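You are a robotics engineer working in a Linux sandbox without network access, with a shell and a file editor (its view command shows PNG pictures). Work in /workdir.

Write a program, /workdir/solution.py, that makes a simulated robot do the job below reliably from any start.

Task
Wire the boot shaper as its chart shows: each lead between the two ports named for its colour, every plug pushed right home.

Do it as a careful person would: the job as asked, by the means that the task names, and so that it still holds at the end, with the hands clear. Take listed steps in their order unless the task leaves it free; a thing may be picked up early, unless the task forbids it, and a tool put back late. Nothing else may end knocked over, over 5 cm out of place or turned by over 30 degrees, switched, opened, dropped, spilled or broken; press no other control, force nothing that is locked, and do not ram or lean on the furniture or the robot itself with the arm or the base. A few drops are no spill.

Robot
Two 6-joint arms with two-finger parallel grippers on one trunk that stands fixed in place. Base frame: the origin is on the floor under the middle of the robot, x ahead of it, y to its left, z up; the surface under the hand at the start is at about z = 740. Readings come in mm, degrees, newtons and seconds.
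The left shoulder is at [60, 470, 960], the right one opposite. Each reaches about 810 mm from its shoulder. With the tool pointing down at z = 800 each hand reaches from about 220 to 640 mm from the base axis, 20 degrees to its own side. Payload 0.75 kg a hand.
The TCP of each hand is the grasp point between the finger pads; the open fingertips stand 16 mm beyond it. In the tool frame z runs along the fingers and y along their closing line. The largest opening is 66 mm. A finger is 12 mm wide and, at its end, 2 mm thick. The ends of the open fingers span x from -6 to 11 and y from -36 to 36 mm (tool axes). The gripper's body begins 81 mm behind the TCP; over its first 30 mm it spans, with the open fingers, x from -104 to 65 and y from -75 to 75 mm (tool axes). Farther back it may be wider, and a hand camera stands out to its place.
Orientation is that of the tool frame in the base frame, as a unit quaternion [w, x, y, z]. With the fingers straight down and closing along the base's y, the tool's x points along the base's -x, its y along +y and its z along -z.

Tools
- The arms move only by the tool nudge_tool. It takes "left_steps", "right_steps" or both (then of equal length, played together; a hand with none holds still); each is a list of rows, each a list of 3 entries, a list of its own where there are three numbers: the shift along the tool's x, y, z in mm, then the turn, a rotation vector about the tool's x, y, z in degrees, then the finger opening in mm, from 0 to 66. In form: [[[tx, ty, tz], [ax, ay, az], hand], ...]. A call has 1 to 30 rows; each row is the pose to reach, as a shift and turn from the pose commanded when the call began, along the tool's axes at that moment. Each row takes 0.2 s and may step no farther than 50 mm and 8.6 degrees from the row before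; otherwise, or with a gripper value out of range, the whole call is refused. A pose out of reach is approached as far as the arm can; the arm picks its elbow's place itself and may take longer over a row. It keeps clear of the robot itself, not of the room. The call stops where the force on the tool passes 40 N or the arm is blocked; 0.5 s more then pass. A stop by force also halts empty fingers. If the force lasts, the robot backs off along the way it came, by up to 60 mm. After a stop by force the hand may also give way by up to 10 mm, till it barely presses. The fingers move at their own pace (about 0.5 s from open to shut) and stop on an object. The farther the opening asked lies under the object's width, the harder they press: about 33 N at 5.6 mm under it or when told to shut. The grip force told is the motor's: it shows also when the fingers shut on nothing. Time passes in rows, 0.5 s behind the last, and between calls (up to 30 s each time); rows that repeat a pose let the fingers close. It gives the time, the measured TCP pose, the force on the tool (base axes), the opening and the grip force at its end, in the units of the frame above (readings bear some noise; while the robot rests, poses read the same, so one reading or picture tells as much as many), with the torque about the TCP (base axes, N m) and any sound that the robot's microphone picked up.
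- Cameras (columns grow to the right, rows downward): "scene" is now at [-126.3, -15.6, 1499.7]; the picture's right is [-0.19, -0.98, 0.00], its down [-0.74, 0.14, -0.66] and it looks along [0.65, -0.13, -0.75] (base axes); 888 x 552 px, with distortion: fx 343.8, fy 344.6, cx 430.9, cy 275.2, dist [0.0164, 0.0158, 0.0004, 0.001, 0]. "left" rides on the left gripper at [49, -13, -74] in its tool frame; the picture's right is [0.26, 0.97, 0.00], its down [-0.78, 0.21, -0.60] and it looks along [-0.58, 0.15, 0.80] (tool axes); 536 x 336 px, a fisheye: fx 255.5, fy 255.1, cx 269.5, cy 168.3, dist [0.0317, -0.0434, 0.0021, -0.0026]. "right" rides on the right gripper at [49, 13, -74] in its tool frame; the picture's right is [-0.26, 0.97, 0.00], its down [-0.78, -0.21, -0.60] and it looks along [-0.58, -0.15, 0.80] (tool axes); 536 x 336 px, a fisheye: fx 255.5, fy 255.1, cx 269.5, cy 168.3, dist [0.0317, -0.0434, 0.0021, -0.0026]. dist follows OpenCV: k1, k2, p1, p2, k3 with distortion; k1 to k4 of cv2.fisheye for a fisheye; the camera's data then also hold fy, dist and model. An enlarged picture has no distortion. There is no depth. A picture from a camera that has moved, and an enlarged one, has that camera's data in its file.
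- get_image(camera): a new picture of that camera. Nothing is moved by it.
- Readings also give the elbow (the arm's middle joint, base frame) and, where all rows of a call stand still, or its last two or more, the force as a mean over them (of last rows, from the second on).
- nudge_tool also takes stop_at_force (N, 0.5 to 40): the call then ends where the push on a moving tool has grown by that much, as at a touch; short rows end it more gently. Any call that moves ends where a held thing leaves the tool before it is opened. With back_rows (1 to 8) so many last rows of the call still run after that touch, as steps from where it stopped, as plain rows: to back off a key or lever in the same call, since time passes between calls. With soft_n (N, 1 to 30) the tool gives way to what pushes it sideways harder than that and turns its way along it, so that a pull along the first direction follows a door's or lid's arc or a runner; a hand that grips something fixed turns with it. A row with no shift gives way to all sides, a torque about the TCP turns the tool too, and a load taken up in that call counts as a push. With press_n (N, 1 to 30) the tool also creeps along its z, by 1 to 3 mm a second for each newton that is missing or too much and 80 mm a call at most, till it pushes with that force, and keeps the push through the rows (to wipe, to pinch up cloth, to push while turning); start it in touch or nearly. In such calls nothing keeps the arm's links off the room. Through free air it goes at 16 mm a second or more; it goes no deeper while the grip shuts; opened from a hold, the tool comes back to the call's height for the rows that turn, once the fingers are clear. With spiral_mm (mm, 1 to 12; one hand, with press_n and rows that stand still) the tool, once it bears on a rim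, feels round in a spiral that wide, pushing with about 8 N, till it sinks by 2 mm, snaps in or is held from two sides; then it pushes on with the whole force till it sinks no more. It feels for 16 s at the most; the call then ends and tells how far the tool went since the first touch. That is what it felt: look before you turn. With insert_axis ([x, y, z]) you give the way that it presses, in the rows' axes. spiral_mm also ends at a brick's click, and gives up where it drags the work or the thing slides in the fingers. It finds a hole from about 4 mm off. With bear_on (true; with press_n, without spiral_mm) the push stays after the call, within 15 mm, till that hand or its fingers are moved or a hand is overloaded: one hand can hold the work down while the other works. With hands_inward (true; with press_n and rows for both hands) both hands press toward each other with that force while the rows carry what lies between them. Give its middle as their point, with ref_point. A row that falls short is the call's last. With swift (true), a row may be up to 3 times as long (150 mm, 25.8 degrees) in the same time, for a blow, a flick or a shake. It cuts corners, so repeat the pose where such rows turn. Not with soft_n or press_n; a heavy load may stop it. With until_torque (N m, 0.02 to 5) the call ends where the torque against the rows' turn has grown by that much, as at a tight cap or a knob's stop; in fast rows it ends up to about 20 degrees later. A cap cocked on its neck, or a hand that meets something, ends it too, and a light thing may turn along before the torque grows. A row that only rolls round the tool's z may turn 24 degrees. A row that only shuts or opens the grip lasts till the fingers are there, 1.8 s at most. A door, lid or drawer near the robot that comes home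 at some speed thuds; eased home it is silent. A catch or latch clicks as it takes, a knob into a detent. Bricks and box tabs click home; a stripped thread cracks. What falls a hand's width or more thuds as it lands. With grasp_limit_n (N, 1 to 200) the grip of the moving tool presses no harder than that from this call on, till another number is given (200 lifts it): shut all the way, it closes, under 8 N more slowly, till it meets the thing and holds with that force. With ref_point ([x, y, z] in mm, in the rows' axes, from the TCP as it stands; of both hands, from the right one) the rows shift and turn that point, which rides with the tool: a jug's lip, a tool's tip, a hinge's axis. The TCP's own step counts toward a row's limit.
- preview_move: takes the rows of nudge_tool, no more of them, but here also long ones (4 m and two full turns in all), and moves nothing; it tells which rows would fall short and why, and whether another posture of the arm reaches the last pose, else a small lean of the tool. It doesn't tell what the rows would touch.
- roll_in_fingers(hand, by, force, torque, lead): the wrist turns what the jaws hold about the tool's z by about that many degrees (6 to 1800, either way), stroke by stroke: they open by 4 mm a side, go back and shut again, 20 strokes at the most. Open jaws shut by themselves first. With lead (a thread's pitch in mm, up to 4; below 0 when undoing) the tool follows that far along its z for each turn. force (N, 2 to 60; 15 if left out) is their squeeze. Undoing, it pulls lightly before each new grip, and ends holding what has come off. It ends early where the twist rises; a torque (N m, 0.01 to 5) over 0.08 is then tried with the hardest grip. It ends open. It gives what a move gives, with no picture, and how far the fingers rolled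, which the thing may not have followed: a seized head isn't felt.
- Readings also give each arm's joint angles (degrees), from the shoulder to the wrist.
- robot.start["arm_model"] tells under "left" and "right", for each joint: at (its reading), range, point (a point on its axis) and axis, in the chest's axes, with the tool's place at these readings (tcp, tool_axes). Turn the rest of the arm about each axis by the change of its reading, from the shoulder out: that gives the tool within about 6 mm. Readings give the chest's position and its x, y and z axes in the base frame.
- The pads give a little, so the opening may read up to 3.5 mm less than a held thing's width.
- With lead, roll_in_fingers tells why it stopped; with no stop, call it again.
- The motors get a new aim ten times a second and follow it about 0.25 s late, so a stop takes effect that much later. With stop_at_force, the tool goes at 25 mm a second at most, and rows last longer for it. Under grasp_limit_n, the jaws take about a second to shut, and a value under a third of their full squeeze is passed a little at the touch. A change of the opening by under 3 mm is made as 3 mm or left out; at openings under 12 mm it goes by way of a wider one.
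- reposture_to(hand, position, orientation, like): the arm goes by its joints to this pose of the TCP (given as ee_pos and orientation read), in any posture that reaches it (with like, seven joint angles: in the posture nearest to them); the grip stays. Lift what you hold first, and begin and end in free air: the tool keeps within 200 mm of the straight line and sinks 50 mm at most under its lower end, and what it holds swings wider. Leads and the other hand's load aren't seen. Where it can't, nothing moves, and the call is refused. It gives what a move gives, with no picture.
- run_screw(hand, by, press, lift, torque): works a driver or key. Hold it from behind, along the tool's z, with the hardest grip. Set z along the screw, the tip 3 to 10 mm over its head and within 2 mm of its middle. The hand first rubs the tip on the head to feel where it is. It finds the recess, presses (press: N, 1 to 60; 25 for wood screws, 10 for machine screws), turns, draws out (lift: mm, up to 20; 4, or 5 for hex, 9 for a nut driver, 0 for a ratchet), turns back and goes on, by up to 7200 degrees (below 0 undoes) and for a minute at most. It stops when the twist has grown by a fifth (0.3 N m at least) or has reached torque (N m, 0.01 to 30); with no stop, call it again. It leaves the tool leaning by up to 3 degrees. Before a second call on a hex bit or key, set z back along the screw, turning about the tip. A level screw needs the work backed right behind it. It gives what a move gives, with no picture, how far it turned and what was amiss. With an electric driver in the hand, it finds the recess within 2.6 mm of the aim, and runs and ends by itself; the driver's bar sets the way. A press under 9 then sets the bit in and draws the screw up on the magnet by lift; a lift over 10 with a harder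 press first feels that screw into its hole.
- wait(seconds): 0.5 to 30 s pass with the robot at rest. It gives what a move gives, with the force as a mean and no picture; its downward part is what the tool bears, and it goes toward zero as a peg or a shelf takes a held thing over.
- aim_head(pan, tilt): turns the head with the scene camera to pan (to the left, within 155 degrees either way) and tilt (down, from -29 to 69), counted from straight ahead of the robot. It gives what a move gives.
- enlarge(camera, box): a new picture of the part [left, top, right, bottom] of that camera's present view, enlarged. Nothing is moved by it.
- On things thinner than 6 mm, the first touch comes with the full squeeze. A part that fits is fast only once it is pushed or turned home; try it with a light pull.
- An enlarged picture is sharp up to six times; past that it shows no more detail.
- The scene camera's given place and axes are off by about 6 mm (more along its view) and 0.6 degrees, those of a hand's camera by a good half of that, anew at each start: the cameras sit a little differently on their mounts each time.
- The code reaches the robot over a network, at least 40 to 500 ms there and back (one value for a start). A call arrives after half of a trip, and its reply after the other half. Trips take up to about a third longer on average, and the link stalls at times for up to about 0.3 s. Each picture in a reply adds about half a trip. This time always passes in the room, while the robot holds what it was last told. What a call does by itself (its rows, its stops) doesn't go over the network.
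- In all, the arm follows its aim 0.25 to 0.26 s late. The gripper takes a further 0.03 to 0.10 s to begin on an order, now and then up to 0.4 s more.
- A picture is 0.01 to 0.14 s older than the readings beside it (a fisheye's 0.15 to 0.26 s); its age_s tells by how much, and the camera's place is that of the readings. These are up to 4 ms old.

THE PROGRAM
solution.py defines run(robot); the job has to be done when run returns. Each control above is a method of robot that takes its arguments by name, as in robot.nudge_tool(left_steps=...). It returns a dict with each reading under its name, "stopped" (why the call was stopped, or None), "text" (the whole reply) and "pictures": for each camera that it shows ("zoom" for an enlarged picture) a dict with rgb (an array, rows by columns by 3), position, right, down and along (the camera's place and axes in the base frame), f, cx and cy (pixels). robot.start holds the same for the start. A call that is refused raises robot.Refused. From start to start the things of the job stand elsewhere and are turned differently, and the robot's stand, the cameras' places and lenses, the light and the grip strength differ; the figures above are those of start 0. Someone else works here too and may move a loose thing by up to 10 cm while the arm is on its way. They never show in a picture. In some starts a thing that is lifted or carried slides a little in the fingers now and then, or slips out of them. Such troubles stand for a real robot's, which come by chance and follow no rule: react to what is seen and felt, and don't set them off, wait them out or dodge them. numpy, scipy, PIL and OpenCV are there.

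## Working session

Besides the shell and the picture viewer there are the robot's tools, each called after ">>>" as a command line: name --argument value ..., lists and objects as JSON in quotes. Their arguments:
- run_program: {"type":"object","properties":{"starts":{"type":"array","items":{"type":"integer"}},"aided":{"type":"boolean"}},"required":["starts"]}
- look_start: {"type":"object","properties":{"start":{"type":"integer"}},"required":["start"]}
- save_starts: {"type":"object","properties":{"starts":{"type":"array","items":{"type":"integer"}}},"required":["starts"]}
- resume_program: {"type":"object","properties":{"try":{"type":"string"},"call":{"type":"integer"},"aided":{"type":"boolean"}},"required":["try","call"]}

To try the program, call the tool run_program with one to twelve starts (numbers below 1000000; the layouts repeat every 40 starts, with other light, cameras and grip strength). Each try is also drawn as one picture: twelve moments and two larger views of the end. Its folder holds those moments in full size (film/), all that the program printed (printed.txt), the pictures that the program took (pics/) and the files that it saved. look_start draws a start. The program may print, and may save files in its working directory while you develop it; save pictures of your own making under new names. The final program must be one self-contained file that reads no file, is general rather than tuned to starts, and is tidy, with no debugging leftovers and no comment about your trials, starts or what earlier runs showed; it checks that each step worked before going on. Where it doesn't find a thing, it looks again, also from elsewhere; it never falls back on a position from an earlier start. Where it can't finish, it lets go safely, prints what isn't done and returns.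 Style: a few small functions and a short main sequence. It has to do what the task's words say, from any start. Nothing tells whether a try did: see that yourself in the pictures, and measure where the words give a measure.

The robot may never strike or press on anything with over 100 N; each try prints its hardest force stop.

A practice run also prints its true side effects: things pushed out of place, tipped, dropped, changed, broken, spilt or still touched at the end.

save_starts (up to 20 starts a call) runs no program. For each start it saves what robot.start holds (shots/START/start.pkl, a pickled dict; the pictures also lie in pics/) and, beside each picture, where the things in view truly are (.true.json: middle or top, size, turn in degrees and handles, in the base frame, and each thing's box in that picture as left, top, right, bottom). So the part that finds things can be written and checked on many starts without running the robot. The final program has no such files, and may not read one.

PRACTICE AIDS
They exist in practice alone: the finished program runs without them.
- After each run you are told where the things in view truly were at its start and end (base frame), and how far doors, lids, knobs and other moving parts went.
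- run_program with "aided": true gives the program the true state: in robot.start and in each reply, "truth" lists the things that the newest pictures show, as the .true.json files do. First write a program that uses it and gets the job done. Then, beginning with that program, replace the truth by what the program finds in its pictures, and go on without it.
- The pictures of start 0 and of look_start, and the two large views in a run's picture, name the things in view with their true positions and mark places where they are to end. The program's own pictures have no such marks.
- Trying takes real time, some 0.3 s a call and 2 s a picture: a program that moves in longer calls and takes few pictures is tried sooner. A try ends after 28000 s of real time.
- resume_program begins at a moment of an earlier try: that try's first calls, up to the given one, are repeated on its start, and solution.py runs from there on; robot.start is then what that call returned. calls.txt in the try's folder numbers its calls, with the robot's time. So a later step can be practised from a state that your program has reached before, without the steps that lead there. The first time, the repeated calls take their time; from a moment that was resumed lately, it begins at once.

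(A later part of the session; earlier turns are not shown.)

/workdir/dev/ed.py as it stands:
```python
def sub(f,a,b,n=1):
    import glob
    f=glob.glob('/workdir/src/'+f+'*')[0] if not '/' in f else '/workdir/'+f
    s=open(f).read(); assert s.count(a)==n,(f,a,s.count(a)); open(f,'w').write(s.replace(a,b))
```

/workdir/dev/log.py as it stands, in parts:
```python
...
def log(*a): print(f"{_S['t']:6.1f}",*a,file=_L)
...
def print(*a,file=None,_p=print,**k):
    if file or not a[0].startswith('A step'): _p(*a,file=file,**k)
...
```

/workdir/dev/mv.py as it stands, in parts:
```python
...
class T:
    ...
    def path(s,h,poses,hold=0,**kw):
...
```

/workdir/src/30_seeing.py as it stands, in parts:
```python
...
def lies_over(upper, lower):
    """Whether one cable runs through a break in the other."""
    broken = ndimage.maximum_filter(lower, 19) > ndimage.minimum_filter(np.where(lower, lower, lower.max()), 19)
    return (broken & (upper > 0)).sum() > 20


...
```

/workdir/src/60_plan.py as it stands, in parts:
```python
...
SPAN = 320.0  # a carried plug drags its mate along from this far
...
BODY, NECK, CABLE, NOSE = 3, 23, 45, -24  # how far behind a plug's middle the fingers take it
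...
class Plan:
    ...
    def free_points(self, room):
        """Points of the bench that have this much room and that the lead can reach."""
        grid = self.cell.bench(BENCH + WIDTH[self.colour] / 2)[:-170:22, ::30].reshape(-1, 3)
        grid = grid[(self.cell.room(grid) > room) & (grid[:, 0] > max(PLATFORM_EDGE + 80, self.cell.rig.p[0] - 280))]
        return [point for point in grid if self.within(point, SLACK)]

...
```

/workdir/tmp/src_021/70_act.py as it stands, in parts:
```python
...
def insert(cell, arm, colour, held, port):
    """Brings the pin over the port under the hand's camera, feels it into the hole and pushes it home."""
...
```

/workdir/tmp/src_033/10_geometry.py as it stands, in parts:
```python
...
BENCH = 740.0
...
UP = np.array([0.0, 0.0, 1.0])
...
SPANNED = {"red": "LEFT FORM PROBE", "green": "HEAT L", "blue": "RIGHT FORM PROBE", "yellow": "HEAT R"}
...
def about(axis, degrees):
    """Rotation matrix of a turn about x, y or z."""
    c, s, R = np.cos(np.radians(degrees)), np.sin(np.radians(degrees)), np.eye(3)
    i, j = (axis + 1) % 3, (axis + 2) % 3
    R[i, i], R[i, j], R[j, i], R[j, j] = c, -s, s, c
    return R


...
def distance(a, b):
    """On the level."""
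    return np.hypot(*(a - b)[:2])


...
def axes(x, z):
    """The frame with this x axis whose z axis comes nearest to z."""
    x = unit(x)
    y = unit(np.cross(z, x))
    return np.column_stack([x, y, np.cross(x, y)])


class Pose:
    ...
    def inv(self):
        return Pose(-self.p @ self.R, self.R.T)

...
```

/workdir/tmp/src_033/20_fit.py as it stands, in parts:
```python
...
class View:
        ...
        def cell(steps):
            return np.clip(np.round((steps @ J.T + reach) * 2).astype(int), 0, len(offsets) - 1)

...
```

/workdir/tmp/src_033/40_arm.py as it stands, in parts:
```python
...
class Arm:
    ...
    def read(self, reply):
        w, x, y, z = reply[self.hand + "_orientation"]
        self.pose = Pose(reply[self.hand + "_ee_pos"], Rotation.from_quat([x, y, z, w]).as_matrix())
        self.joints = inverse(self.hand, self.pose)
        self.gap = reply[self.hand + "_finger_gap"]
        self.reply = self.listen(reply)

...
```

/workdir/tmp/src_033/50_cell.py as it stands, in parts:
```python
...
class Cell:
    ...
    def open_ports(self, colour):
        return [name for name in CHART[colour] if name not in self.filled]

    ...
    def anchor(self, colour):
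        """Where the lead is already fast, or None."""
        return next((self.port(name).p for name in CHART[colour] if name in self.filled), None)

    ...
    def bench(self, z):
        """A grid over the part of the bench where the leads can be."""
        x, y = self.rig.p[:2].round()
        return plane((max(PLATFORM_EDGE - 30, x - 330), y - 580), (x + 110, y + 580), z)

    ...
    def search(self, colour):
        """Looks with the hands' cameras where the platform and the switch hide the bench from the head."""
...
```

```bash
cd /workdir && cat src/70_act.py dev/log.py
```

```text
# ---------------------------------------------------------------- handling a plug

SWAYS = ((0, 0), (0, 0), (7, 0), (-7, 0), (0, 7), (0, -7))
FORCES = (21, 25, 29, 32, 32)
GIVE = 0.15  # mm to a newton that the arm bends without its readings showing it
SHOULDER_GRIP = (-26.5, 0, 0)
LOOSE = 4  # N: a squeeze that lets a plug swivel between the fingers


def find_plug(arm, colour, guess):
    """The lying plug as the hand's camera shows it round about guess, or None. It may stand on its pin's tip."""
    view = arm.look()
    ray = unit(guess.p - view.pose.p)
    ways = ((8, 0, 0), (0, 0, 0), (-8, 0, 0), (-2, 45, 0), (-8, 0, 20), (-14, 0, 42))
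    guesses = [pose @ Pose(R=turn((roll, pitch, 0)))
               for depth, roll, pitch in ways for pose in swung(guess.shifted(depth * ray))]
    pose, rating = sight(view, colour, guesses, arm.fingers(), (3, 2, 4, 7, 6, 4))
    return level(pose) if rating @ WEIGHTS > 2.2 and angle(level(pose).R[:, 0], guess.R[:, 0]) < 30 else None


def find_cable(cell, arm, colour, guess):
    """The piece of cable nearest to guess that the hand's camera shows, or None."""
    view, grid = arm.look(), plane(guess.p[:2] - 70, guess.p[:2] + 70, guess.p[2])
    pieces = [Pose(piece.p, axes(piece.R[:, 0] * np.sign(piece.R[:, 0] @ guess.R[:, 0]), UP))
              for piece in cable_poses(grid[cell.trace(view, grid, arm.fingers())[colour] > 0])]
    return cheapest((distance(piece.p, guess.p) + angle(piece.R[:, 0], guess.R[:, 0]) / 2, piece) for piece in pieces
                    if angle(piece.R[:, 0], guess.R[:, 0]) < 35)[1]


def locate(cell, arm, move, guess):
    """The move's target as the hand's camera shows it."""
    colour = move.grasp.colour
    seen = find_cable(cell, arm, colour, guess) if move.by_cable else find_plug(arm, colour, guess)
    if seen is None or distance(seen.p, move.target.p) > 50:
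        cell.misses.append((colour, move.target))
        raise Trouble("it is not where it was seen")
    return seen


def pick(cell, arm, move):
    """Closes in on the move's target under the hand's camera and takes it. Returns how far off it lay."""
    arm.opening = move.grasp.opening
    cell.travel(arm, move.target @ move.grasp.tool @ Pose((0, 0, -BACK)))
    seen = locate(cell, arm, move, move.target)
    grasp = adjusted(cell, arm.hand, move.target, move.grasp, seen)
    arm.opening = grasp.opening
    arm.glide((seen @ grasp.tool @ Pose((0, 0, -25))).shifted(10 * UP), step=15)
    seen = locate(cell, arm, move, seen)
    cell.shifts.append(cell.shift + seen.p - move.target.p)
    arm.glide((seen @ grasp.tool).shifted(10 * UP), step=10, free=False)
    arm.touch_down(seen @ grasp.tool)
    arm.grip(0)
    if arm.gap > 1.38 * WIDTH[grasp.colour] or arm.gap < 2 and grasp.rear in (BODY, NECK) and not move.by_cable:
        raise Trouble(f"the fingers closed to {arm.gap} mm")
    return (seen.p - move.target.p) * (1, 1, 0)


def lift(arm):
    arm.glide((arm.pose @ Pose((0, 0, -20))).shifted(25 * UP))


def set_down(cell, arm, spot):
    """Carries what the hand holds to this tool pose and presses it on the bench, held so loosely that it lies flat."""
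    rise = spot.R[:, 2] / spot.R[2, 2]
    cell.travel(arm, spot.shifted(18 * rise + 27 * UP), load=np.array([0, 0, 45]))
    arm.glide(spot.shifted(18 * rise))
    arm.grip(0, LOOSE)
    arm.touch_down(spot, rise)


def let_go(arm, colour):
    """Opens the fingers and draws them off along their length."""
    arm.grip(min(max(arm.gap + 4, WIDTH[colour] + 13), 66))
    arm.glide(arm.pose @ Pose((0, 0, -55)), step=12, free=False)


def find_port(view, port, guess):
    """The port's disc in the hand's picture, told from its neighbours by the pattern of all ports; None if in doubt."""
    names, place, matches = sorted(PORTS, key=lambda name: name != port), Pose((*PORTS[port], DECK)), []
    for y in range(-56, 57, 28):
        rig, contrasts = match_rig(view, guess.shifted((0, y, 0)) @ place.inv, (15, 12, 10, 2, 2, 3), names)
        disc = rig @ place
        matches.append(((distance(disc.p, guess.p) / 45) ** 2 - np.tanh(2 * contrasts).sum(), disc, contrasts[0]))
    cost, disc, contrast = cheapest(matches)
    rival = cheapest(match for match in matches if distance(match[1].p, disc.p) > 35)[0]
    return disc if contrast > 0.3 and rival > cost + 0.8 else None


def follow_disc(view, guess, spread, hiding, afield):
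    """The disc's pose and the share of its rim that is seen. Where that is small it may be sought farther afield."""
    spread, ray = (spread, spread, spread, 2.5, 2.5, 0.1), unit(guess.p - view.pose.p)
    fits = [fit(view, DISC, guess, spread, hiding)]
    if afield and fits[0][1] < 0.9:
        radius = int(12 * view.f[0] / np.linalg.norm(guess.p - view.pose.p))
        starts = seek(view, DISC, [guess.shifted(depth * ray) for depth in range(-30, 31, 6)], hiding, radius)
        fits += [fit(view, DISC, start, spread, hiding) for start in starts[:3]]
    pose, shares = max(fits, key=lambda found: found[1][0] - np.linalg.norm(found[0].p - guess.p) / 200)
    return pose, shares[0]


class Insertion:
    """A plug in the fingers and the port that it goes into, both as the hand's camera last showed them."""

    def __init__(self, cell, arm, colour, port):
        self.cell, self.arm, self.colour, self.port, self.pin = cell, arm, colour, port, PIN[colour]
        self.held, self.disc = Grasp(colour).tool.inv, cell.expect(arm, port)
        self.standing = self.azimuth = self.proud = self.error = None
        self.done = False

    def tool(self, gap):
        """The tool's pose that holds the plug upright over its hole, this far from home."""
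        return upright(self.disc, self.azimuth, gap) @ self.held.inv

    def offset(self, x):
        """Where this point of the plug's axis is, from the middle of the disc."""
        return self.disc.inv(self.arm.pose(self.held((x, 0, 0))))

    def gap(self):
        return self.offset(HALF_BODY)[2]

    def check_grip(self):
        if self.arm.gap < 4.3:
            raise Trouble("the plug slipped out of the fingers")

    def see_hold(self):
        """Finds how the plug lies in the fingers, and tells whether it can go into the port like that."""
        self.check_grip()
        arm = self.arm
        guesses = [arm.pose @ self.held @ Pose((-d, 0, d), about(1, pitch))
                   for d in (-6, 0, 6, 12) for pitch in range(-24, 25, 12)]
        pose, rating = sight(arm.look(), self.colour, guesses, arm.fingers(), (3, 1.5, 3, 3, 6, 2))
        self.held = arm.pose.inv @ pose
        along, _, above = self.held.inv(PAD)
        square = rating @ WEIGHTS > 2.2 and arm.gap < WIDTH[self.colour] + 0.8
        return square and 33 < angle(self.held.R[:, 0], UP) < 72 and along < 8 and -10 < above < 7.5

    def look(self, spread=1.2, box=(150, 0, 390, 260), afield=False):
        """Follows the disc and the plug, which has stayed either in the fingers or in the hole, in a new picture."""
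        arm, shape, free = self.arm, plug_shape(self.colour), self.gap() > self.pin
        view, side, plug = arm.look(box), spread if arm.opening else 0.7, arm.pose @ self.held
        hiding = arm.fingers() + [plug(part) for part, _ in shape]
        self.disc, share = follow_disc(view, self.disc, spread + 2, hiding, afield)
        fits = [fit(view, shape, guess, (spread, side, spread, 1, 2 * spread, 1.5 * side), arm.fingers(),
                    keep=lambda points: self.disc.inv(guess(points))[:, 2] > 1)
                for guess in [plug] + ([] if free else [self.disc @ self.standing])]
        plug, shares = max(fits, key=lambda found: found[1] @ WEIGHTS)
        self.held, self.standing = arm.pose.inv @ plug, self.disc.inv @ plug
        crossing = np.linalg.pinv(np.column_stack([plug.R[:, 0], view.pose.p - self.disc.p])) @ (view.pose.p - plug.p)
        self.proud = max(self.gap(), crossing[0] - HALF_BODY)
        if shares[0] < 0.4 or share < 0.5 and free:
            raise Trouble("the plug or the port is not to be seen")
        return view

    def crossed(self, view):
        """Whether the picture shows another lead's cable on the disc."""
        probes = self.disc(rings(5, 8, 11))
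        return any(colour_count(view, probes, colour) > 10 for colour in SPANNED if colour != self.colour)

    def wound(self, view):
        """Whether the picture shows the lead's own cable across the root of the pin."""
        plug = self.arm.pose @ self.held
        body = hull(view, plug(plug_shape(self.colour)[0][0]))[1]
        probes = plug([(x, y, 0) for x in range(16, 27) for y in range(-4, 5, 2)])
        clear = [outside(body, uv, 3) for uv in view.project(probes)]
        return self.colour in SPANNED and sum(clear) > 9 and colour_count(view, probes[clear], self.colour) > 9

    def approach(self):
        """Carries the plug to just over its port."""
        arm, cell = self.arm, self.cell
        self.azimuth = stance(cell, arm.hand, self.port, self.held)[1]
        if self.azimuth is None:
            raise Trouble("the hand cannot get at the port")
        outward = np.sign(PORTS[self.port][1]) or np.sign(SHOULDERS[arm.hand][1])
        lookout = upright(self.disc, self.azimuth) @ Grasp(self.colour, 44).tool @ Pose((22, 0, -110))
        for side in (35, -25, 70):
            cell.travel(arm, lookout @ Pose((0, side * outward, 0)), load=self.held((HALF_BODY + self.pin, 0, 0)))
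            self.check_grip()
            if disc := find_port(arm.look(None), self.port, self.disc):
                break
        else:
            raise Trouble(f"{self.port} cannot be told from its neighbours")
        self.disc, self.error = disc, disc.p - cell.port(self.port).p
        wound = self.wound(self.look(2.5, (110, 0, 430, 260), afield=True))
        arm.glide(self.tool(self.pin + 14).shifted(-10 * heading(self.azimuth)))
        view = self.look(1.5, afield=True)
        if wound and self.wound(view):
            raise Trouble("the cable has wound round the pin")
        if self.crossed(view):
            self.sweep()

    def align(self, ahead):
        """Brings the pin's tip just over the hole, or this far beyond it."""
        shift = ahead * heading(self.azimuth)
        for _ in range(4):
            self.arm.glide(self.tool(self.pin + 3).shifted(shift), step=5)
            self.check_grip()
            self.look()
            if np.linalg.norm((self.offset(HALF_BODY + self.pin) - shift @ self.disc.R)[:2]) < 1.3:
                break
        return shift

    def enter(self):
        """Puts the pin into the hole, trying a little nearer and farther where it lands on the rim."""
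        for ahead in (0, 0, 1.2, -1.2, 2.2, -2.2):
            shift = self.align(ahead)
            tool = self.tool(self.pin - 8).shifted(shift)
            self.arm.glide(tool, step=2, free=False)
            for force in (6, 14):
                self.arm.push(tool, -force * UP)
                self.look(2)
                if self.gap() < self.pin - 5 or self.arm.snapped:
                    return True
                if self.gap() > self.pin - 2:
                    break
        return False

    def sliding(self, since):
        """Whether the fingers have slid along the plug since they held it so, or would meet the deck too soon."""
        tips = self.disc.inv(self.tool(0)(np.vstack([part for part, _ in finger_shape(self.arm.gap)])))
        return tips[:, 2].min() < 1 or (self.held.inv(PAD) - since.inv(PAD))[0] > 7

    def home(self):
        """A plug that pinches a cable may snap, too, but stands proud. A black one is hard to tell from its disc."""
        return self.arm.snapped and self.proud < (2.7 if self.colour == "black" else 1.5)

    def press(self, entry, force, sway=(0, 0)):
        """Pushes the plug down its hole from where the tool entered it."""
        arm, down = self.arm, -self.disc.R[:, 2]
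        depth = (arm.pose.p - entry.p) @ down + max(self.gap() - self.pin / 3, 0) + GIVE * force
        arm.push(entry.shifted(depth * down), np.r_[sway, 0] + force * down)
        if arm.snapped:
            arm.relax()
            self.standing = Pose(HALF_BODY * UP, self.standing.R)
        self.look(2)

    def seat(self):
        """Sways the plug under a light push until it slides, then pushes harder and harder until it is home."""
        entry, held = self.arm.pose, self.held
        for sway in SWAYS:
            self.press(entry, 15, sway)
            if self.sliding(held) or self.gap() < 0.3 * self.pin + 1:
                entry = self.arm.pose if any(sway) else entry
                break
        for force in FORCES:
            if self.home() or self.sliding(held) or self.gap() > self.pin:
                break
            self.press(entry, force)
        self.arm.relax()

    def take_neck(self):
        """Leaves the plug standing in its hole and takes it by the neck, so that the fingers bear on its shoulders."""
        arm, R = self.arm, self.tool(0).R
        arm.grip(WIDTH[self.colour] + 12)
        for _ in range(4):
            arm.glide(Pose((self.disc @ self.standing)(SHOULDER_GRIP) - R @ PAD, R), step=5)
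            self.held = arm.pose.inv @ self.disc @ self.standing
            self.look(2.5)
            if np.abs(self.held.inv(PAD) - SHOULDER_GRIP).max() < 1.8:
                break
        arm.grip(0)
        self.look(2.5)

    def draw_out(self):
        """Pulls the plug straight up, harder and harder, and tells whether it came out of its hole."""
        for force in (12, *FORCES):
            if self.gap() < 0.6 * self.pin:
                self.arm.push(self.arm.pose, force * UP, ease=False)
                self.arm.relax()
                if self.gap() < self.pin + 8:
                    self.look(2.5)
        if self.gap() < 0.6 * self.pin:
            return False
        self.arm.glide(self.tool(self.pin + 8), step=5, free=False)
        self.arm.snapped = False
        self.look(2)
        return True

    def sweep(self):
        """Circles the pin's tip outward over the disc, to push off a cable that lies there."""
        self.align(0)
        spiral = [self.tool(self.pin).shifted(min(4 + a / 25, 24) * heading(a)) for a in range(0, 900, 30)]
        self.arm.follow([self.arm.solve(pose) for pose in spiral + [self.tool(self.pin + 12)]], free=False)
        self.look(2.5)

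    def drive_home(self):
        """Enters the plug and seats it. If it jams it is taken by the neck; if it stops just short, tried anew."""
        for again in (False, True, True, True):
            if self.gap() < self.pin - 2 and (self.gap() > 4 or not self.draw_out()):
                self.take_neck()
            else:
                if again:
                    self.sweep()
                if not self.enter():
                    continue
            self.seat()
            if self.home():
                self.done = True
                return
        if not self.arm.snapped:
            self.draw_out()
        raise Trouble(f"the plug did not go right home in {self.port}")

    def run(self):
        """A plug that has snapped in, or that will not come out again, is left in its port."""
        self.arm.snapped = False
        self.approach()
        try:
            self.drive_home()
        finally:
            if not self.arm.snapped:
                self.arm.glide(self.tool(self.pin + 20), step=5, free=False)
            if self.arm.snapped or self.gap() < 0.6 * self.pin:
                self.cell.filled[self.port] = self
                let_go(self.arm, self.colour)


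# ================= dev logging (monkeypatches; not part of the final program)
import pickle, time as _time, traceback
np.set_printoptions(precision=1,suppress=True,linewidth=250)
_L=open('log.txt','w',buffering=1); _S={'n':0,'t':0,'truth':None,'fits':[],'col':'red','real':_time.time()}
def log(*a): print(f"{_S['t']:6.1f}",*a,file=_L)
def _f(p):
    if p is None: return 'None'
    return f"({p.p[0]:.0f},{p.p[1]:.0f},{p.p[2]:.0f} y{np.degrees(np.arctan2(p.R[1,0],p.R[0,0])):.0f} p{np.degrees(np.arcsin(p.R[2,0])):.0f})"
def _tr(col):
    return ' '.join(f"{np.array(x['centre']).astype(int).tolist()}t{x.get('tilt')}" for x in (_S['truth'] or []) if x['name']==col+' plug')
class _Spy:
    def __init__(s,r): s._r=r
    def __getattr__(s,k):
        v=getattr(s._r,k)
        if k in('start','Refused') or not callable(v): return v
        def call(**kw):
            r=v(**kw); _S['t']=r.get('t',_S['t'])
            if r.get('pictures') and 'truth' in r: _S['truth']=r['truth']
            ex=[l for l in r['text'].split('\n') if not l.startswith(('t:','left_','right_','chest','head','left joints','right joints','stops so far'))]
            if ex and (k not in('enlarge','get_image') or 'heard' in r['text']): log('     !',' | '.join(ex).replace('; the commanded pose now lies on the row\'s line, as far along as the tool got','').replace('the force on the tool','F').replace('; the commanded pose is now the measured one','').replace('(the readings are from after the stop)','').replace('F changed by as much as was asked','touch')[:260])
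            return r
        return call
def _save(view,tag,items,marks=()):
    _S['n']+=1; name=f"v{_S['n']:03d}_{_S['col']}_{tag}"
    im=(255*(view.rgb[...,::-1].clip(0,255)/255)**.7).astype(np.uint8).copy()
    for shape,pose,hid,col in items:
        for q in view.project(pose(outline(view,shape,pose,hid)[0]))[::2]: cv2.circle(im,(int(q[0]*16),int(q[1]*16)),14,col,-1,cv2.LINE_AA,4)
    for p,col in marks:
        q=view.project(p)
        if np.abs(q).max()<5000: cv2.drawMarker(im,(int(q[0]),int(q[1])),col,cv2.MARKER_CROSS,7)
    cv2.imwrite(name+'.jpg',im)
    d=dict(view.__dict__); d['pose']=(view.pose.p,view.pose.R); d['rgb']=cv2.imencode('.png',view.rgb.clip(0,255).astype(np.uint8))[1]
    pickle.dump((d,[(g.p,g.R,sp,h,r.p,r.R,sh) for _,g,sp,h,r,sh in _S['fits']],_S.pop('extra',None)),open(name+'.vw','wb'))
    _S['fits'].clear()
    return name[:4]
_fit=fit
def fit(view,shape,guess,spread,hiding=(),**k):
    r=_fit(view,shape,guess,spread,hiding,**k); _S['view']=view; _S['fits'].append((shape,guess,spread,hiding,r[0],r[1])); return r
def _wrap(owner,name,after=None,before=None,always=False):
    f=owner[name] if isinstance(owner,dict) else getattr(owner,name)
    def g(*a,**k):
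        if before: before(*a,**k)
        try: r=f(*a,**k)
        except Exception:
            if always: after(None,*a,**k)
            raise
        if after: after(r,*a,**k)
        return r
    if isinstance(owner,dict): owner[name]=g
    else: setattr(owner,name,g)
_G=globals(); _clear=lambda *a,**k:_S['fits'].clear()
_wrap(Arm,'look',lambda r,*a,**k:_S.__setitem__('view',r))
def _a_sight(r,view,colour,guesses,hiding=(),spread=None):
    p,s=r; _S['rating']=s
    if spread:
        guess=guesses[10] if len(guesses)>20 else guesses[7]; _S['extra']=(guess.p,guess.R,hiding)
        _S['vn']=_save(view,'sight' if len(guesses)>20 else 'held',[(plug_shape(colour),p,hiding,(255,255,0) if s@WEIGHTS>2.2 else (0,0,255))])
        if len(guesses)>20: log('   sight',_S['vn'],_f(p),'d',p.p-guess.p,np.round(s*100).astype(int))
    else: _S.setdefault('conf',[]).append(f"{_f(p)}{s@WEIGHTS:.1f}/{s[0]:.2f}")
_wrap(_G,'sight',_a_sight,_clear)
def _a_cable(r,cell,arm,colour,guess):
    _S['extra']=(guess.p,guess.R,arm.fingers())
    log('   cable',_save(_S['view'],'cable',[],[(guess.p,(0,0,255))]+([(r((x,0,0)),(255,255,0)) for x in (-8,0,8)] if r else [])),_f(r),'guess',_f(guess))
_wrap(_G,'find_cable',_a_cable)
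def _heldtxt(I,sh):
    d=Grasp(I.colour).tool@I.held; return f"pad {I.held.inv(PAD)} tilt {angle(I.held.R[:,0],UP):.0f} rot {turn_vector(d.R).round().astype(int)} {np.round(sh*100).astype(int)}"
_wrap(Insertion,'see_hold',lambda r,I:log('   held',_S['vn'],r,_heldtxt(I,_S['rating']),'gap',I.arm.gap))
def _a_look(r,I,*a,**k):
    D=[f for f in _S['fits'] if f[0] is DISC]; H=[f for f in _S['fits'] if f[0] is not DISC]
    if not H: return
    sh,g,sp,h,p,s=next(f for f in D if f[4] is I.disc); g=D[0][1]; P=I.arm.pose@I.held; hf=max(H,key=lambda f:f[5]@WEIGHTS)
    if len(D)>1: log('   SEEK',[int(f[5][0]*100) for f in D])
    log('   look',_save(_S['view'],'disc',[(sh,p,h,(0,0,255)),(hf[0],hf[4],hf[3],(255,255,0))]),_heldtxt(I,hf[5]),'disc d',p.p-g.p,int(s[0]*100),'tip',I.offset(14+I.pin)[:2],'gap %.1f'%I.gap(),'pr %.1f'%(I.proud or 0),'lean',(-(p.inv@P).R[:2,0]*57.3).round().astype(int),'tz',[(int(x['centre'][2]),x.get('tilt')) for x in (_S['truth'] or []) if x['name']==I.colour+' plug' and np.hypot(*(np.array(x['centre'])-p.p)[:2])<60])
_wrap(Insertion,'look',_a_look,_clear,True)
_wrap(Arm,'push',lambda r,arm,pose,force,**k:log('    push',np.round(force).astype(int),'err',arm.pose.p-pose.p,'F',arm.reply[arm.hand+'_contact_force'],'g',arm.gap))
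_wrap(Insertion,'enter',lambda r,I:log('  ENTERED',r,'az',I.azimuth,'q',I.arm.joints.astype(int)))
_wrap(Insertion,'run',lambda r,I:log('INSERTED',I.port,I.done,'true',_tr(I.colour)))
_mr=match_rig
def match_rig(*a,**k):
    r=_mr(*a,**k); _S.setdefault('rigs',[]).append(r); return r
def _a_port(r,view,port,guess):
    cell=_S['cell']
    ms=[(rig((*PORTS[port],DECK))-cell.port(port).p,np.tanh(2*c).sum()) for rig,c in _S['rigs'][-5:]]
    if r is None: log('   DOUBT'); r=cell.port(port)
    _S['extra']=(cell.rig.p,cell.rig.R,port,set(cell.filled))
    log('   port',_save(view,'port',[],[(r((*(np.array(PORTS[n])-PORTS[port]),0)),(0,0,255) if n==port else (255,255,0)) for n in PORTS]),port,'off',r.p-cell.port(port).p,'exp',guess.p-cell.port(port).p,' '.join(f"{o[1]:.0f}:{s:.2f}" for o,s in ms))
_wrap(_G,'find_port',_a_port)
_wrap(Arm,'calibrate',lambda r,a:log('calib',a.hand,a.camera_error,np.round(max(f[5].sum() for f in _S['fits']),2),_save(_S['view'],'cal',[(finger_shape(a.gap),a.pose@Pose(a.camera_error),(),(255,255,0))])),_clear)
def _a_follow(r,a,route,*x,**k):
    g=forward(a.hand,route[-1]); e=a.pose.p-g.p
    if np.linalg.norm(e)>(6 if len(route)<8 else 14) and 'stop_at_force' not in k: log('     move',len(route),a.pose.p,'err',e,'rot',turn_vector(a.pose.R@g.R.T),'sag',a.sag,'' if k.get('free',True) else 'touch')
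_wrap(Arm,'follow',_a_follow)
_wrap(Arm,'touch_down',lambda r,a,p,*x:log('    down',a.pose.p,'err',a.pose.p-p.p,'F',a.reply[a.hand+'_contact_force'],'dt %.1f'%(_S['t']-_S['t0']),'g',a.gap),lambda *a:_S.__setitem__('t0',_S['t']))
_wrap(Arm,'grip',lambda r,a,o,sq=200:log('     grip',round(o),sq,'->',a.gap,a.reply[a.hand+'_finger_force'],a.pose.p))
def _a_lead(r,c,col):
    _S['col']=r or col
    if c.covered or r: log('   covered',c.covered,col,'WAY '+r if r else '')
_wrap(_G,'in_the_way',_a_lead)
def _a_confirm(r,c,colour,view=None):
    n=_save(view or c.view,'scene',[(plug_shape(k),p,(),(255,0,255) if k!=colour else (255,255,0)) for k in c.loose for p in c.loose[k]])
    log('SURVEY' if view is None else 'SEARCH',n,colour,' '.join(_f(p) for p in c.loose[colour]),'| true',_tr(colour))
    log('   conf',' '.join(_S.pop('conf',[])))
_wrap(Cell,'confirm',_a_confirm)
def _a_best(r,c,colour,aside):
    if r: log('PLAN',r.hand,'CABLE'*r.by_cable,_f(r.target),f"t{r.grasp.tilt}/{r.grasp.turned}{'' if r.grasp.rear==BODY else 'r%d'%r.grasp.rear} c{r.grasp.cost:.0f} ->",_f(r.spot@(Grasp(colour) if r.port else r.grasp.squared).tool.inv) if r.spot else '',r.port or '')
_wrap(_G,'choose_move',_a_best)
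_wrap(_G,'adjusted',lambda r,c,h,t,g,s:r is g or log('   adjusted c%.0f'%r.cost))
_wrap(Insertion,'draw_out',lambda r,I:log('  DRAWN',r))
_wrap(Insertion,'wound',lambda r,I,v:r and log('  WOUND'))
_wrap(Insertion,'sweep',None,lambda *a:log('  SWEEP'))
_wrap(Insertion,'take_neck',None,lambda *a:log('  NECK'))
_wrap(_G,'recover',None,lambda *a:log('  RECOVER',repr(__import__('sys').exc_info()[1])[:150]))
_sv=Cell.survey
def _survey(c):
    h=set(c.filled)
    try: _sv(c)
    except Exception as e: log('TROUBLE survey',repr(e)[:200]); raise
    if h-set(c.filled): log('LOST',h-set(c.filled))
Cell.survey=_survey
_adv=advance
def advance(cell):
    try:
        pickle.dump((set(cell.filled),cell.tries,cell.shift,cell.shifts,(cell.rig.p,cell.rig.R),{h:(a.sag,a.camera_error,a.opening) for h,a in cell.arms.items()}),open(f"state_{_S['t']:.1f}.pkl",'wb'))
        _adv(cell)
    except Exception as e:
        log('TROUBLE',repr(e)[:200])
        if not isinstance(e,Trouble):
            log(traceback.format_exc())
            if not isinstance(e,cell.robot.Refused): raise
        _S['bad']=_S.get('bad',0)+(.3 if 'no way' in repr(e) else 1)
        if _S['bad']>=_S.get('cap',8): raise _Enough()
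        raise Trouble('')
    if sum(cell.tries.values())>=28 and len(cell.filled)<10: raise _Enough()
class _Enough(Exception): pass
def print(*a,file=None,_p=print,**k):
    if file or not a[0].startswith('A step'): _p(*a,file=file,**k)
_run=run
_wrap(Cell,'prepare',lambda r,c:_S.__setitem__('cell',c))
def _zooms():
    c=_S['cell']; c.clear()
    for port,I in c.filled.items():
        m=c.wide.project(c.port(port)((0,0,15))); v=c.enlarge(m-(74,46),m+(74,46)); _S['col']=I.colour
        _S['extra']=(port,c.port(port).p,c.port(port).R,I.disc.p,I.disc.R,I.standing.p,I.standing.R,I.azimuth,[x for x in (_S['truth'] or []) if x['name']==I.colour+' plug'])
        _save(v,'final',[])
def run(robot):
    try: _run(_Spy(robot)); _zooms()
    except _Enough: log('CAPPED')
    except Exception: log('CRASH',traceback.format_exc()); print('CRASH',traceback.format_exc()[-600:])
    log('END real',int(_time.time()-_S['real']))
```

```bash
cd /workdir && cat dev/t58.py; cat dev/scenes.py; ls runs | tail -8; ls runs/034* | head -30; python dev/sum.py runs/034*
```

```text
exec(open('/workdir/dev/replay.py').read())
exec(open('/workdir/src/90_main.py').read())
from multiprocessing import Pool
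runs={}
for d in sorted(glob.glob('runs/02[579]_*')+glob.glob('runs/03[023]_*')):
    if glob.glob(d+'/state_*') and 'SURVEY' in open(d+'/log.txt').read(): runs[int(d.split('start')[1])]=d[5:]
def job(k):
    c,col=replay(runs[k],0); c.filled={}; s=''
    for a,b in product(CHART,CHART):
        if a!=b and lies_over(c.cables[a],c.cables[b]): s+=f' {a[:3]}>{b[:3]}'
    col=next_lead(c); o=in_the_way(c,col)
    if o: s+=f" {[F(p) for p in c.loose[o]]} "+show(Plan(c,o,True).plug_move())
    return f"{k}:{s} [{col[:3]}]"
print(' | '.join(Pool(2).map(job,sorted(runs))))
import sys,glob,cv2,numpy as np
# scenes.py OUT ncols run[:from:to] ...
ims=[]
for a in sys.argv[3:]:
    r,*s=a.split(':'); fs=sorted(glob.glob(f'/workdir/runs/{r}/v*_scene.jpg'))
    for f in fs[int(s[0]):int(s[1])] if s else fs:
        im=cv2.imread(f); h,w=im.shape[:2]; im=im[int(h*.14):int(h*.68),int(w*.1):int(w*.9)].copy(); cv2.putText(im,r[-2:]+' '+f.split('/')[-1][:9],(3,18),0,.7,(255,0,255),2); ims.append(cv2.resize(im,(520,218),interpolation=cv2.INTER_AREA))
n=int(sys.argv[2]); ims+=[np.zeros_like(ims[0])]*(-len(ims)%n)
cv2.imwrite(sys.argv[1],np.vstack([np.hstack(ims[i:i+n]) for i in range(0,len(ims),n)]))
033_start48
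033_start49
033_start52
033_start58
033_start62
033_start71
034_start66
034_start73
runs/034_start66:
calls.txt
film
film.png
log.txt
pics
printed.txt
solution.py
state_111.5.pkl
state_13.3.pkl
state_175.3.pkl
state_239.0.pkl
state_323.2.pkl
state_383.2.pkl
state_60.5.pkl
v001_red_cal.jpg
v001_red_cal.vw
v002_red_cal.jpg
v002_red_cal.vw
v003_black_scene.jpg
v003_black_scene.vw
v004_black_sight.jpg
v004_black_sight.vw
v005_black_sight.jpg
v005_black_sight.vw
v006_black_scene.jpg
v006_black_scene.vw
v007_black_sight.jpg
v007_black_sight.vw
v008_black_sight.jpg
== runs/034_start66 2/10 R R D11 R P11 R! R* | 439.6 END real 919
   323 v032 red L (499,314 y102) t90/180 c0 -> (428,78 y-168) [thud]
== runs/034_start73 2/10 R R R* D19 R P11 R | 419.6 END real 939
```

```bash
cd /workdir && python dev/scenes.py tmp/s.png 3 034_start66 034_start73; grep -E "PLAN|TROUBLE|thud" runs/034_start66/log.txt runs/034_start73/log.txt | cut -c1-170
```

```text
runs/034_start66/log.txt:  13.3 PLAN left  (489,483,746 y78 p0) t72/0 c0 -> (323,523,746 y108 p-0) 
runs/034_start66/log.txt:  60.5 PLAN left  (407,242,746 y-60 p0) t90/0 c0 -> (337,177,746 y-87 p0) 
runs/034_start66/log.txt: 111.5 PLAN left  (463,170,748 y-72 p0) t55/0 c0 ->  HEAT L
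runs/034_start66/log.txt: 175.3 PLAN left  (324,-132,746 y90 p0) t55/180 c26 -> (450,111,746 y77 p-0) 
runs/034_start66/log.txt: 239.0 PLAN left  (456,103,746 y72 p0) t90/0 c0 -> (452,200,747 y34 p10) PROBE L
runs/034_start66/log.txt: 323.2 PLAN left  (499,314,748 y102 p0) t90/180 c0 -> (428,78,748 y-168 p-0) 
runs/034_start66/log.txt: 380.8      ! heard: thud
runs/034_start66/log.txt: 383.2 PLAN left  (460,-111,746 y-108 p0) t55/0r45 c89 -> (494,228,746 y67 p0) 
runs/034_start73/log.txt:  12.7 PLAN left  (323,274,746 y-96 p0) t55/0 c0 -> (315,199,746 y-95 p-0) 
runs/034_start73/log.txt:  55.2 PLAN left  (363,511,746 y72 p0) t55/0 c0 -> (322,542,746 y90 p0) 
runs/034_start73/log.txt:  99.8 PLAN left  (330,231,746 y-78 p0) t90/0 c0 -> (366,188,746 y-83 p0) 
runs/034_start73/log.txt: 146.8 PLAN left  (446,157,748 y-72 p0) t55/0 c0 ->  HEAT L
runs/034_start73/log.txt: 240.8 PLAN right  (479,-60,746 y66 p0) t55/0 c13 -> (475,70,746 y74 p0) 
runs/034_start73/log.txt: 291.1 PLAN left  (476,67,746 y66 p0) t90/0 c0 -> (454,222,747 y26 p10) PROBE L
runs/034_start73/log.txt: 371.1 PLAN left  (415,367,748 y114 p0) t90/0 c0 -> (431,133,748 y-168 p0) 
```

View /workdir/tmp/s.png

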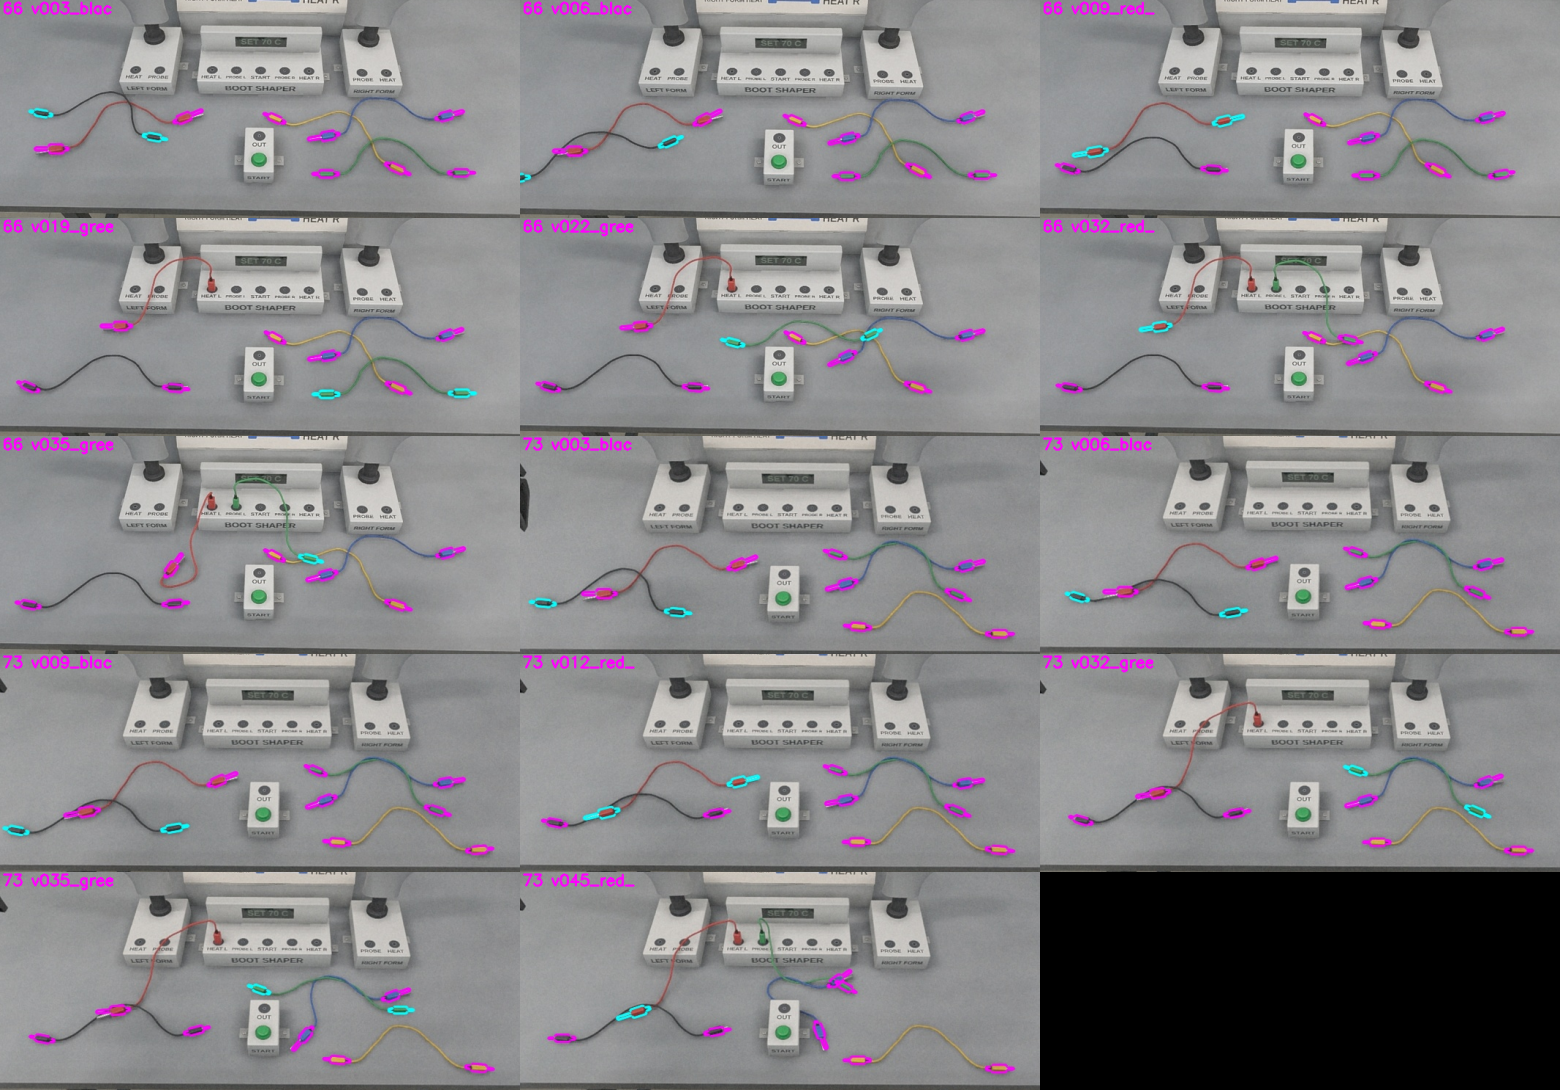

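```bash
cd /workdir && cat > dev/t59.py <<'E'
import glob,re,collections
import numpy as np
st=collections.defaultdict(list)
for d in sorted(glob.glob('runs/02[579]_*')+glob.glob('runs/03[0-9]_*')):
    try: L=open(d+'/log.txt').read().split('\n')
    except: continue
    col=None; ins=collections.Counter(); cur=None
    for l in L:
        m=re.search(r'SURVEY v\d+ (\w+) (.*)\| true (.*)',l)
        if m:
            col=m.group(1)
        if 'INSERTED' in l: ins[col]+=1
        m=re.search(r'PLAN (\w+) +(CABLE)? ?\((.*?)\) t(\d+)/(\d+)(r-?\d+)? c\d+ -> ?(\(.*?\))? ?(.*)',l)
        if m:
            cur=None
            if not m.group(8).strip():
                cur={'run':d[5:],'t':l[:6],'thud':0,'tr':0,'stop':0,'to':m.group(7)}
                st[(ins[col]>0,m.group(4),m.group(5),bool(m.group(2)))].append(cur)
        if cur is not None:
            if 'thud' in l: cur['thud']=1
            if 'TROUBLE' in l: cur['tr']=1
            if 'passed 40' in l or '40 N' in l: cur['stop']=1
for k in sorted(st):
    v=st[k]; print(k,len(v),'thud',sum(x['thud'] for x in v),'trouble',sum(x['tr'] for x in v),'stop',sum(x['stop'] for x in v),[x['run']+':'+x['t'].strip() for x in v if x['thud']])
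E
python dev/t59.py
```

```text
(False, '55', '0', False) 7 thud 0 trouble 0 stop 0 []
(False, '55', '0', True) 3 thud 0 trouble 3 stop 0 []
(False, '55', '180', False) 6 thud 0 trouble 0 stop 0 []
(False, '72', '0', False) 6 thud 0 trouble 0 stop 0 []
(False, '72', '0', True) 5 thud 0 trouble 1 stop 0 []
(False, '72', '180', False) 5 thud 0 trouble 0 stop 0 []
(False, '72', '180', True) 2 thud 0 trouble 2 stop 0 []
(False, '90', '0', False) 4 thud 0 trouble 0 stop 1 []
(False, '90', '0', True) 19 thud 0 trouble 1 stop 3 []
(False, '90', '180', False) 1 thud 0 trouble 0 stop 0 []
(False, '90', '180', True) 5 thud 0 trouble 1 stop 1 []
(True, '55', '0', False) 1 thud 0 trouble 0 stop 1 []
(True, '55', '180', False) 11 thud 0 trouble 8 stop 4 []
(True, '72', '0', False) 6 thud 0 trouble 2 stop 0 []
(True, '72', '180', False) 11 thud 1 trouble 4 stop 0 ['030_start20:154.2']
(True, '90', '0', False) 8 thud 0 trouble 2 stop 0 []
(True, '90', '0', True) 4 thud 0 trouble 3 stop 1 []
(True, '90', '180', False) 5 thud 1 trouble 2 stop 0 ['034_start66:323.2']
(True, '90', '180', True) 4 thud 0 trouble 4 stop 1 []
```

```bash
cd /workdir && cp -r src tmp/src_034 && python - <<'E'
import sys
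sys.path.insert(0,'dev')
from ed import sub
sub('60','''def trailing(cell, plug, point, slack=SPAN):''','''def chord(end, tail):
    """The frame of a lead that lies between these points, at its first end."""
    return Pose(end, axes((end - tail) * (1, 1, 0), UP))


def trailing(cell, plug, point, slack=SPAN):''')
sub('60','''        cables = np.vstack([cell.bench(BENCH)[sum(cell.cables[colour] for colour in rest) > 0][::10],
                            *(other((x, 0, 0)) for colour in rest for other in cell.loose[colour] for x in (0, 25))])
        for point in self.free_points(45):
            end, cost = trailing(cell, mate or plug @ Pose((-240, 0, 0)), point)
''','''        cables = np.vstack([cell.bench(BENCH)[sum(cell.cables[colour] for colour in rest) > 0][::10],
                            *(other((x, 0, 0)) for colour in rest for other in cell.loose[colour] for x in (0, 25))])
        far, whole = mate or plug @ Pose((-240, 0, 0)), self.waiting and self.anchor is None
        bow = chord(plug.p, far.p).inv(cell.bench(BENCH)[cell.cables[self.colour] > 0][::30])
        for point in self.free_points(45):
            end, cost = trailing(cell, far, point, distance(plug.p, far.p) + 15 if whole else SPAN)
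''')
sub('60','''            if self.waiting and self.anchor is None:
                apart = np.linalg.norm(cables[:, None] - np.linspace(point, tail), axis=2).min(initial=60)
                cost += 5 * (60 - apart) + 2 * (SPAN - distance(point, tail))
            yield cost, Pose(point, axes((point - tail) * (1, 1, 0), UP)), mate and end
''','''            if whole:
                gaps = np.linalg.norm(cables[:, None] - chord(point, tail)(bow), axis=2).min(0, initial=50)
                cost += (50 - gaps).sum() + 3 * (50 - gaps.min(initial=50))
            yield cost, chord(point, tail), mate and end
''')
sub('60','''                    total, laid = cost + take + 0.5 * abs(yaw), place @ Pose(R=about(2, yaw))
''','''                    total, laid = cost + take + 0.5 * abs(yaw), place @ Pose(R=about(2, yaw))
                    total += 60 * (self.anchor is not None and grasp.turned > 0)
''')
sub('90','''    if colour in SPANNED and cell.clearings["black"] < 3 and len(cell.open_ports("black")) == 2:
        if lies_over(cell.cables["black"], cell.cables[colour]):
            return "black"
''','''    movable = cell.anchor("black") is None and cell.clearings["black"] < (2 if cell.anchor(colour) is None else 4)
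    if movable and colour in SPANNED and lies_over(cell.cables["black"], cell.cables[colour]):
        return "black"
''')
E
cat dev/replay.py; cat dev/viz.py | head -40
```

```text
# replay(run, t): Cell as at the survey of that time
exec(open('/workdir/dev/viz.py').read())
import re,sys,time
yaw=lambda p:int(np.degrees(np.arctan2(p.R[1,0],p.R[0,0])))
F=lambda p:p and f"({p.p[0]:.0f},{p.p[1]:.0f},{p.p[2]:.0f} y{yaw(p)})"
class Rb: pass
def replay(run,t):
    d='/workdir/runs/'+run; st=min(glob.glob(d+'/state_*'),key=lambda f:abs(float(f.split('_')[-1][:-4])-t)); t=float(st.split('_')[-1][:-4])
    line=next(l for l in open(d+'/log.txt') if ' SURVEY ' in l and float(l.split()[0])>=t-.05); p=line.split()
    rb=Rb(); rb.start=pickle.load(open('/workdir/shots/0/start.pkl','rb')); c=Cell(rb)
    c.filled,c.tries,c.shift,c.shifts,rig,_=pickle.load(open(st,'rb'))[:6]; c.rig=Pose(*rig)
    if c.shifts: c.rig=c.rig.shifted(np.median(c.shifts,0)*(1,1,0)-c.shift)
    c.view=loadr(f'{d}/{p[2]}')[0]; col=p[3]
    c.loose={k:c.candidates(c.view,k)[:len(c.open_ports(k))] for k in CHART}; c.cables=c.trace(c.view,c.bench(BENCH+2))
    c.loose[col]=[Pose((x,y,z),about(2,a)) for x,y,z,a in (map(float,m) for m in re.findall(r'\((-?\d+),(-?\d+),(\d+) y(-?\d+)',line))]
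    return c,col
def show(m):
    if m is None: return 'None'
    if m.grasp.kind is None: return f'{m.hand} SWEEP {F(m.target)} c{m.grasp.cost} z{(m.target@m.grasp.tool).R[:,2]} -> {F(m.spot@m.grasp.tool.inv)}'
    g=m.grasp; return f"{m.hand} {'CABLE ' if m.by_cable else ''}{F(m.target)} t{g.tilt}/{g.turned} r{g.rear} c{g.cost:.0f} -> {F(m.spot and m.spot@g.squared.tool.inv)} {m.port}"
import glob,pickle,json
for _f in sorted(glob.glob('/workdir/src/[1-8]*.py')): exec(compile(open(_f).read(),_f,'exec'))
np.set_printoptions(precision=2,suppress=True,linewidth=170)
def loadv(f):
    if f.endswith('.pkl'): return View(list(pickle.load(open(f,'rb'))['pictures'].values())[0])
    p=json.load(open(f[:-4]+'.json')); p['rgb']=cv2.imread(f)[...,::-1]; return View(p)
def draw(v,items,scale=2,gamma=.6,im=None):
    if im is None: im=cv2.resize((255*(v.rgb[...,::-1]/255)**gamma).astype(np.uint8),None,fx=scale,fy=scale,interpolation=cv2.INTER_CUBIC)
    for shape,pose,hid,col in items:
        P,n,k=outline(v,shape,pose,hid)
        for q in (v.project(pose(P))+.5)*scale-.5: cv2.circle(im,(int(q[0]*16),int(q[1]*16)),16,col,-1,cv2.LINE_AA,4)
    return im
def grid(ims,n,out,H=None):
    if H: ims=[cv2.resize(i,(int(i.shape[1]*H/i.shape[0]),H),interpolation=cv2.INTER_AREA) for i in ims]
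    h=max(i.shape[0] for i in ims); ims=[np.pad(i,((0,h-i.shape[0]),(0,0),(0,0))) for i in ims]
    rows=[np.hstack(ims[i:i+n]) for i in range(0,len(ims),n)]; W=max(r.shape[1] for r in rows)
    cv2.imwrite(out,np.vstack([np.pad(r,((0,0),(0,W-r.shape[1]),(0,0))) for r in rows]))
def tool(r,h):
    q=r[h+'_orientation']; return Pose(r[h+'_ee_pos'],Rotation.from_quat([q[1],q[2],q[3],q[0]]).as_matrix())
def loadw(f):
    v=View.__new__(View); v.__dict__=pickle.load(open(f,'rb')); v.pose=Pose(*v.pose); return v
def loadr(f):
    d,fits,*_=pickle.load(open(glob.glob(f+'*.vw')[0],'rb')); v=View.__new__(View); v.__dict__=d; v.pose=Pose(*v.pose); v.rgb=cv2.imdecode(v.rgb,1).astype(np.float32); v.rgb=v.rgb/np.median((v.rgb+1)/(v.rgb+1).mean(2,keepdims=True),(0,1))
    return v,[(Pose(a,b),sp,h,Pose(c,e),sh) for a,b,sp,h,c,e,sh in fits]
```

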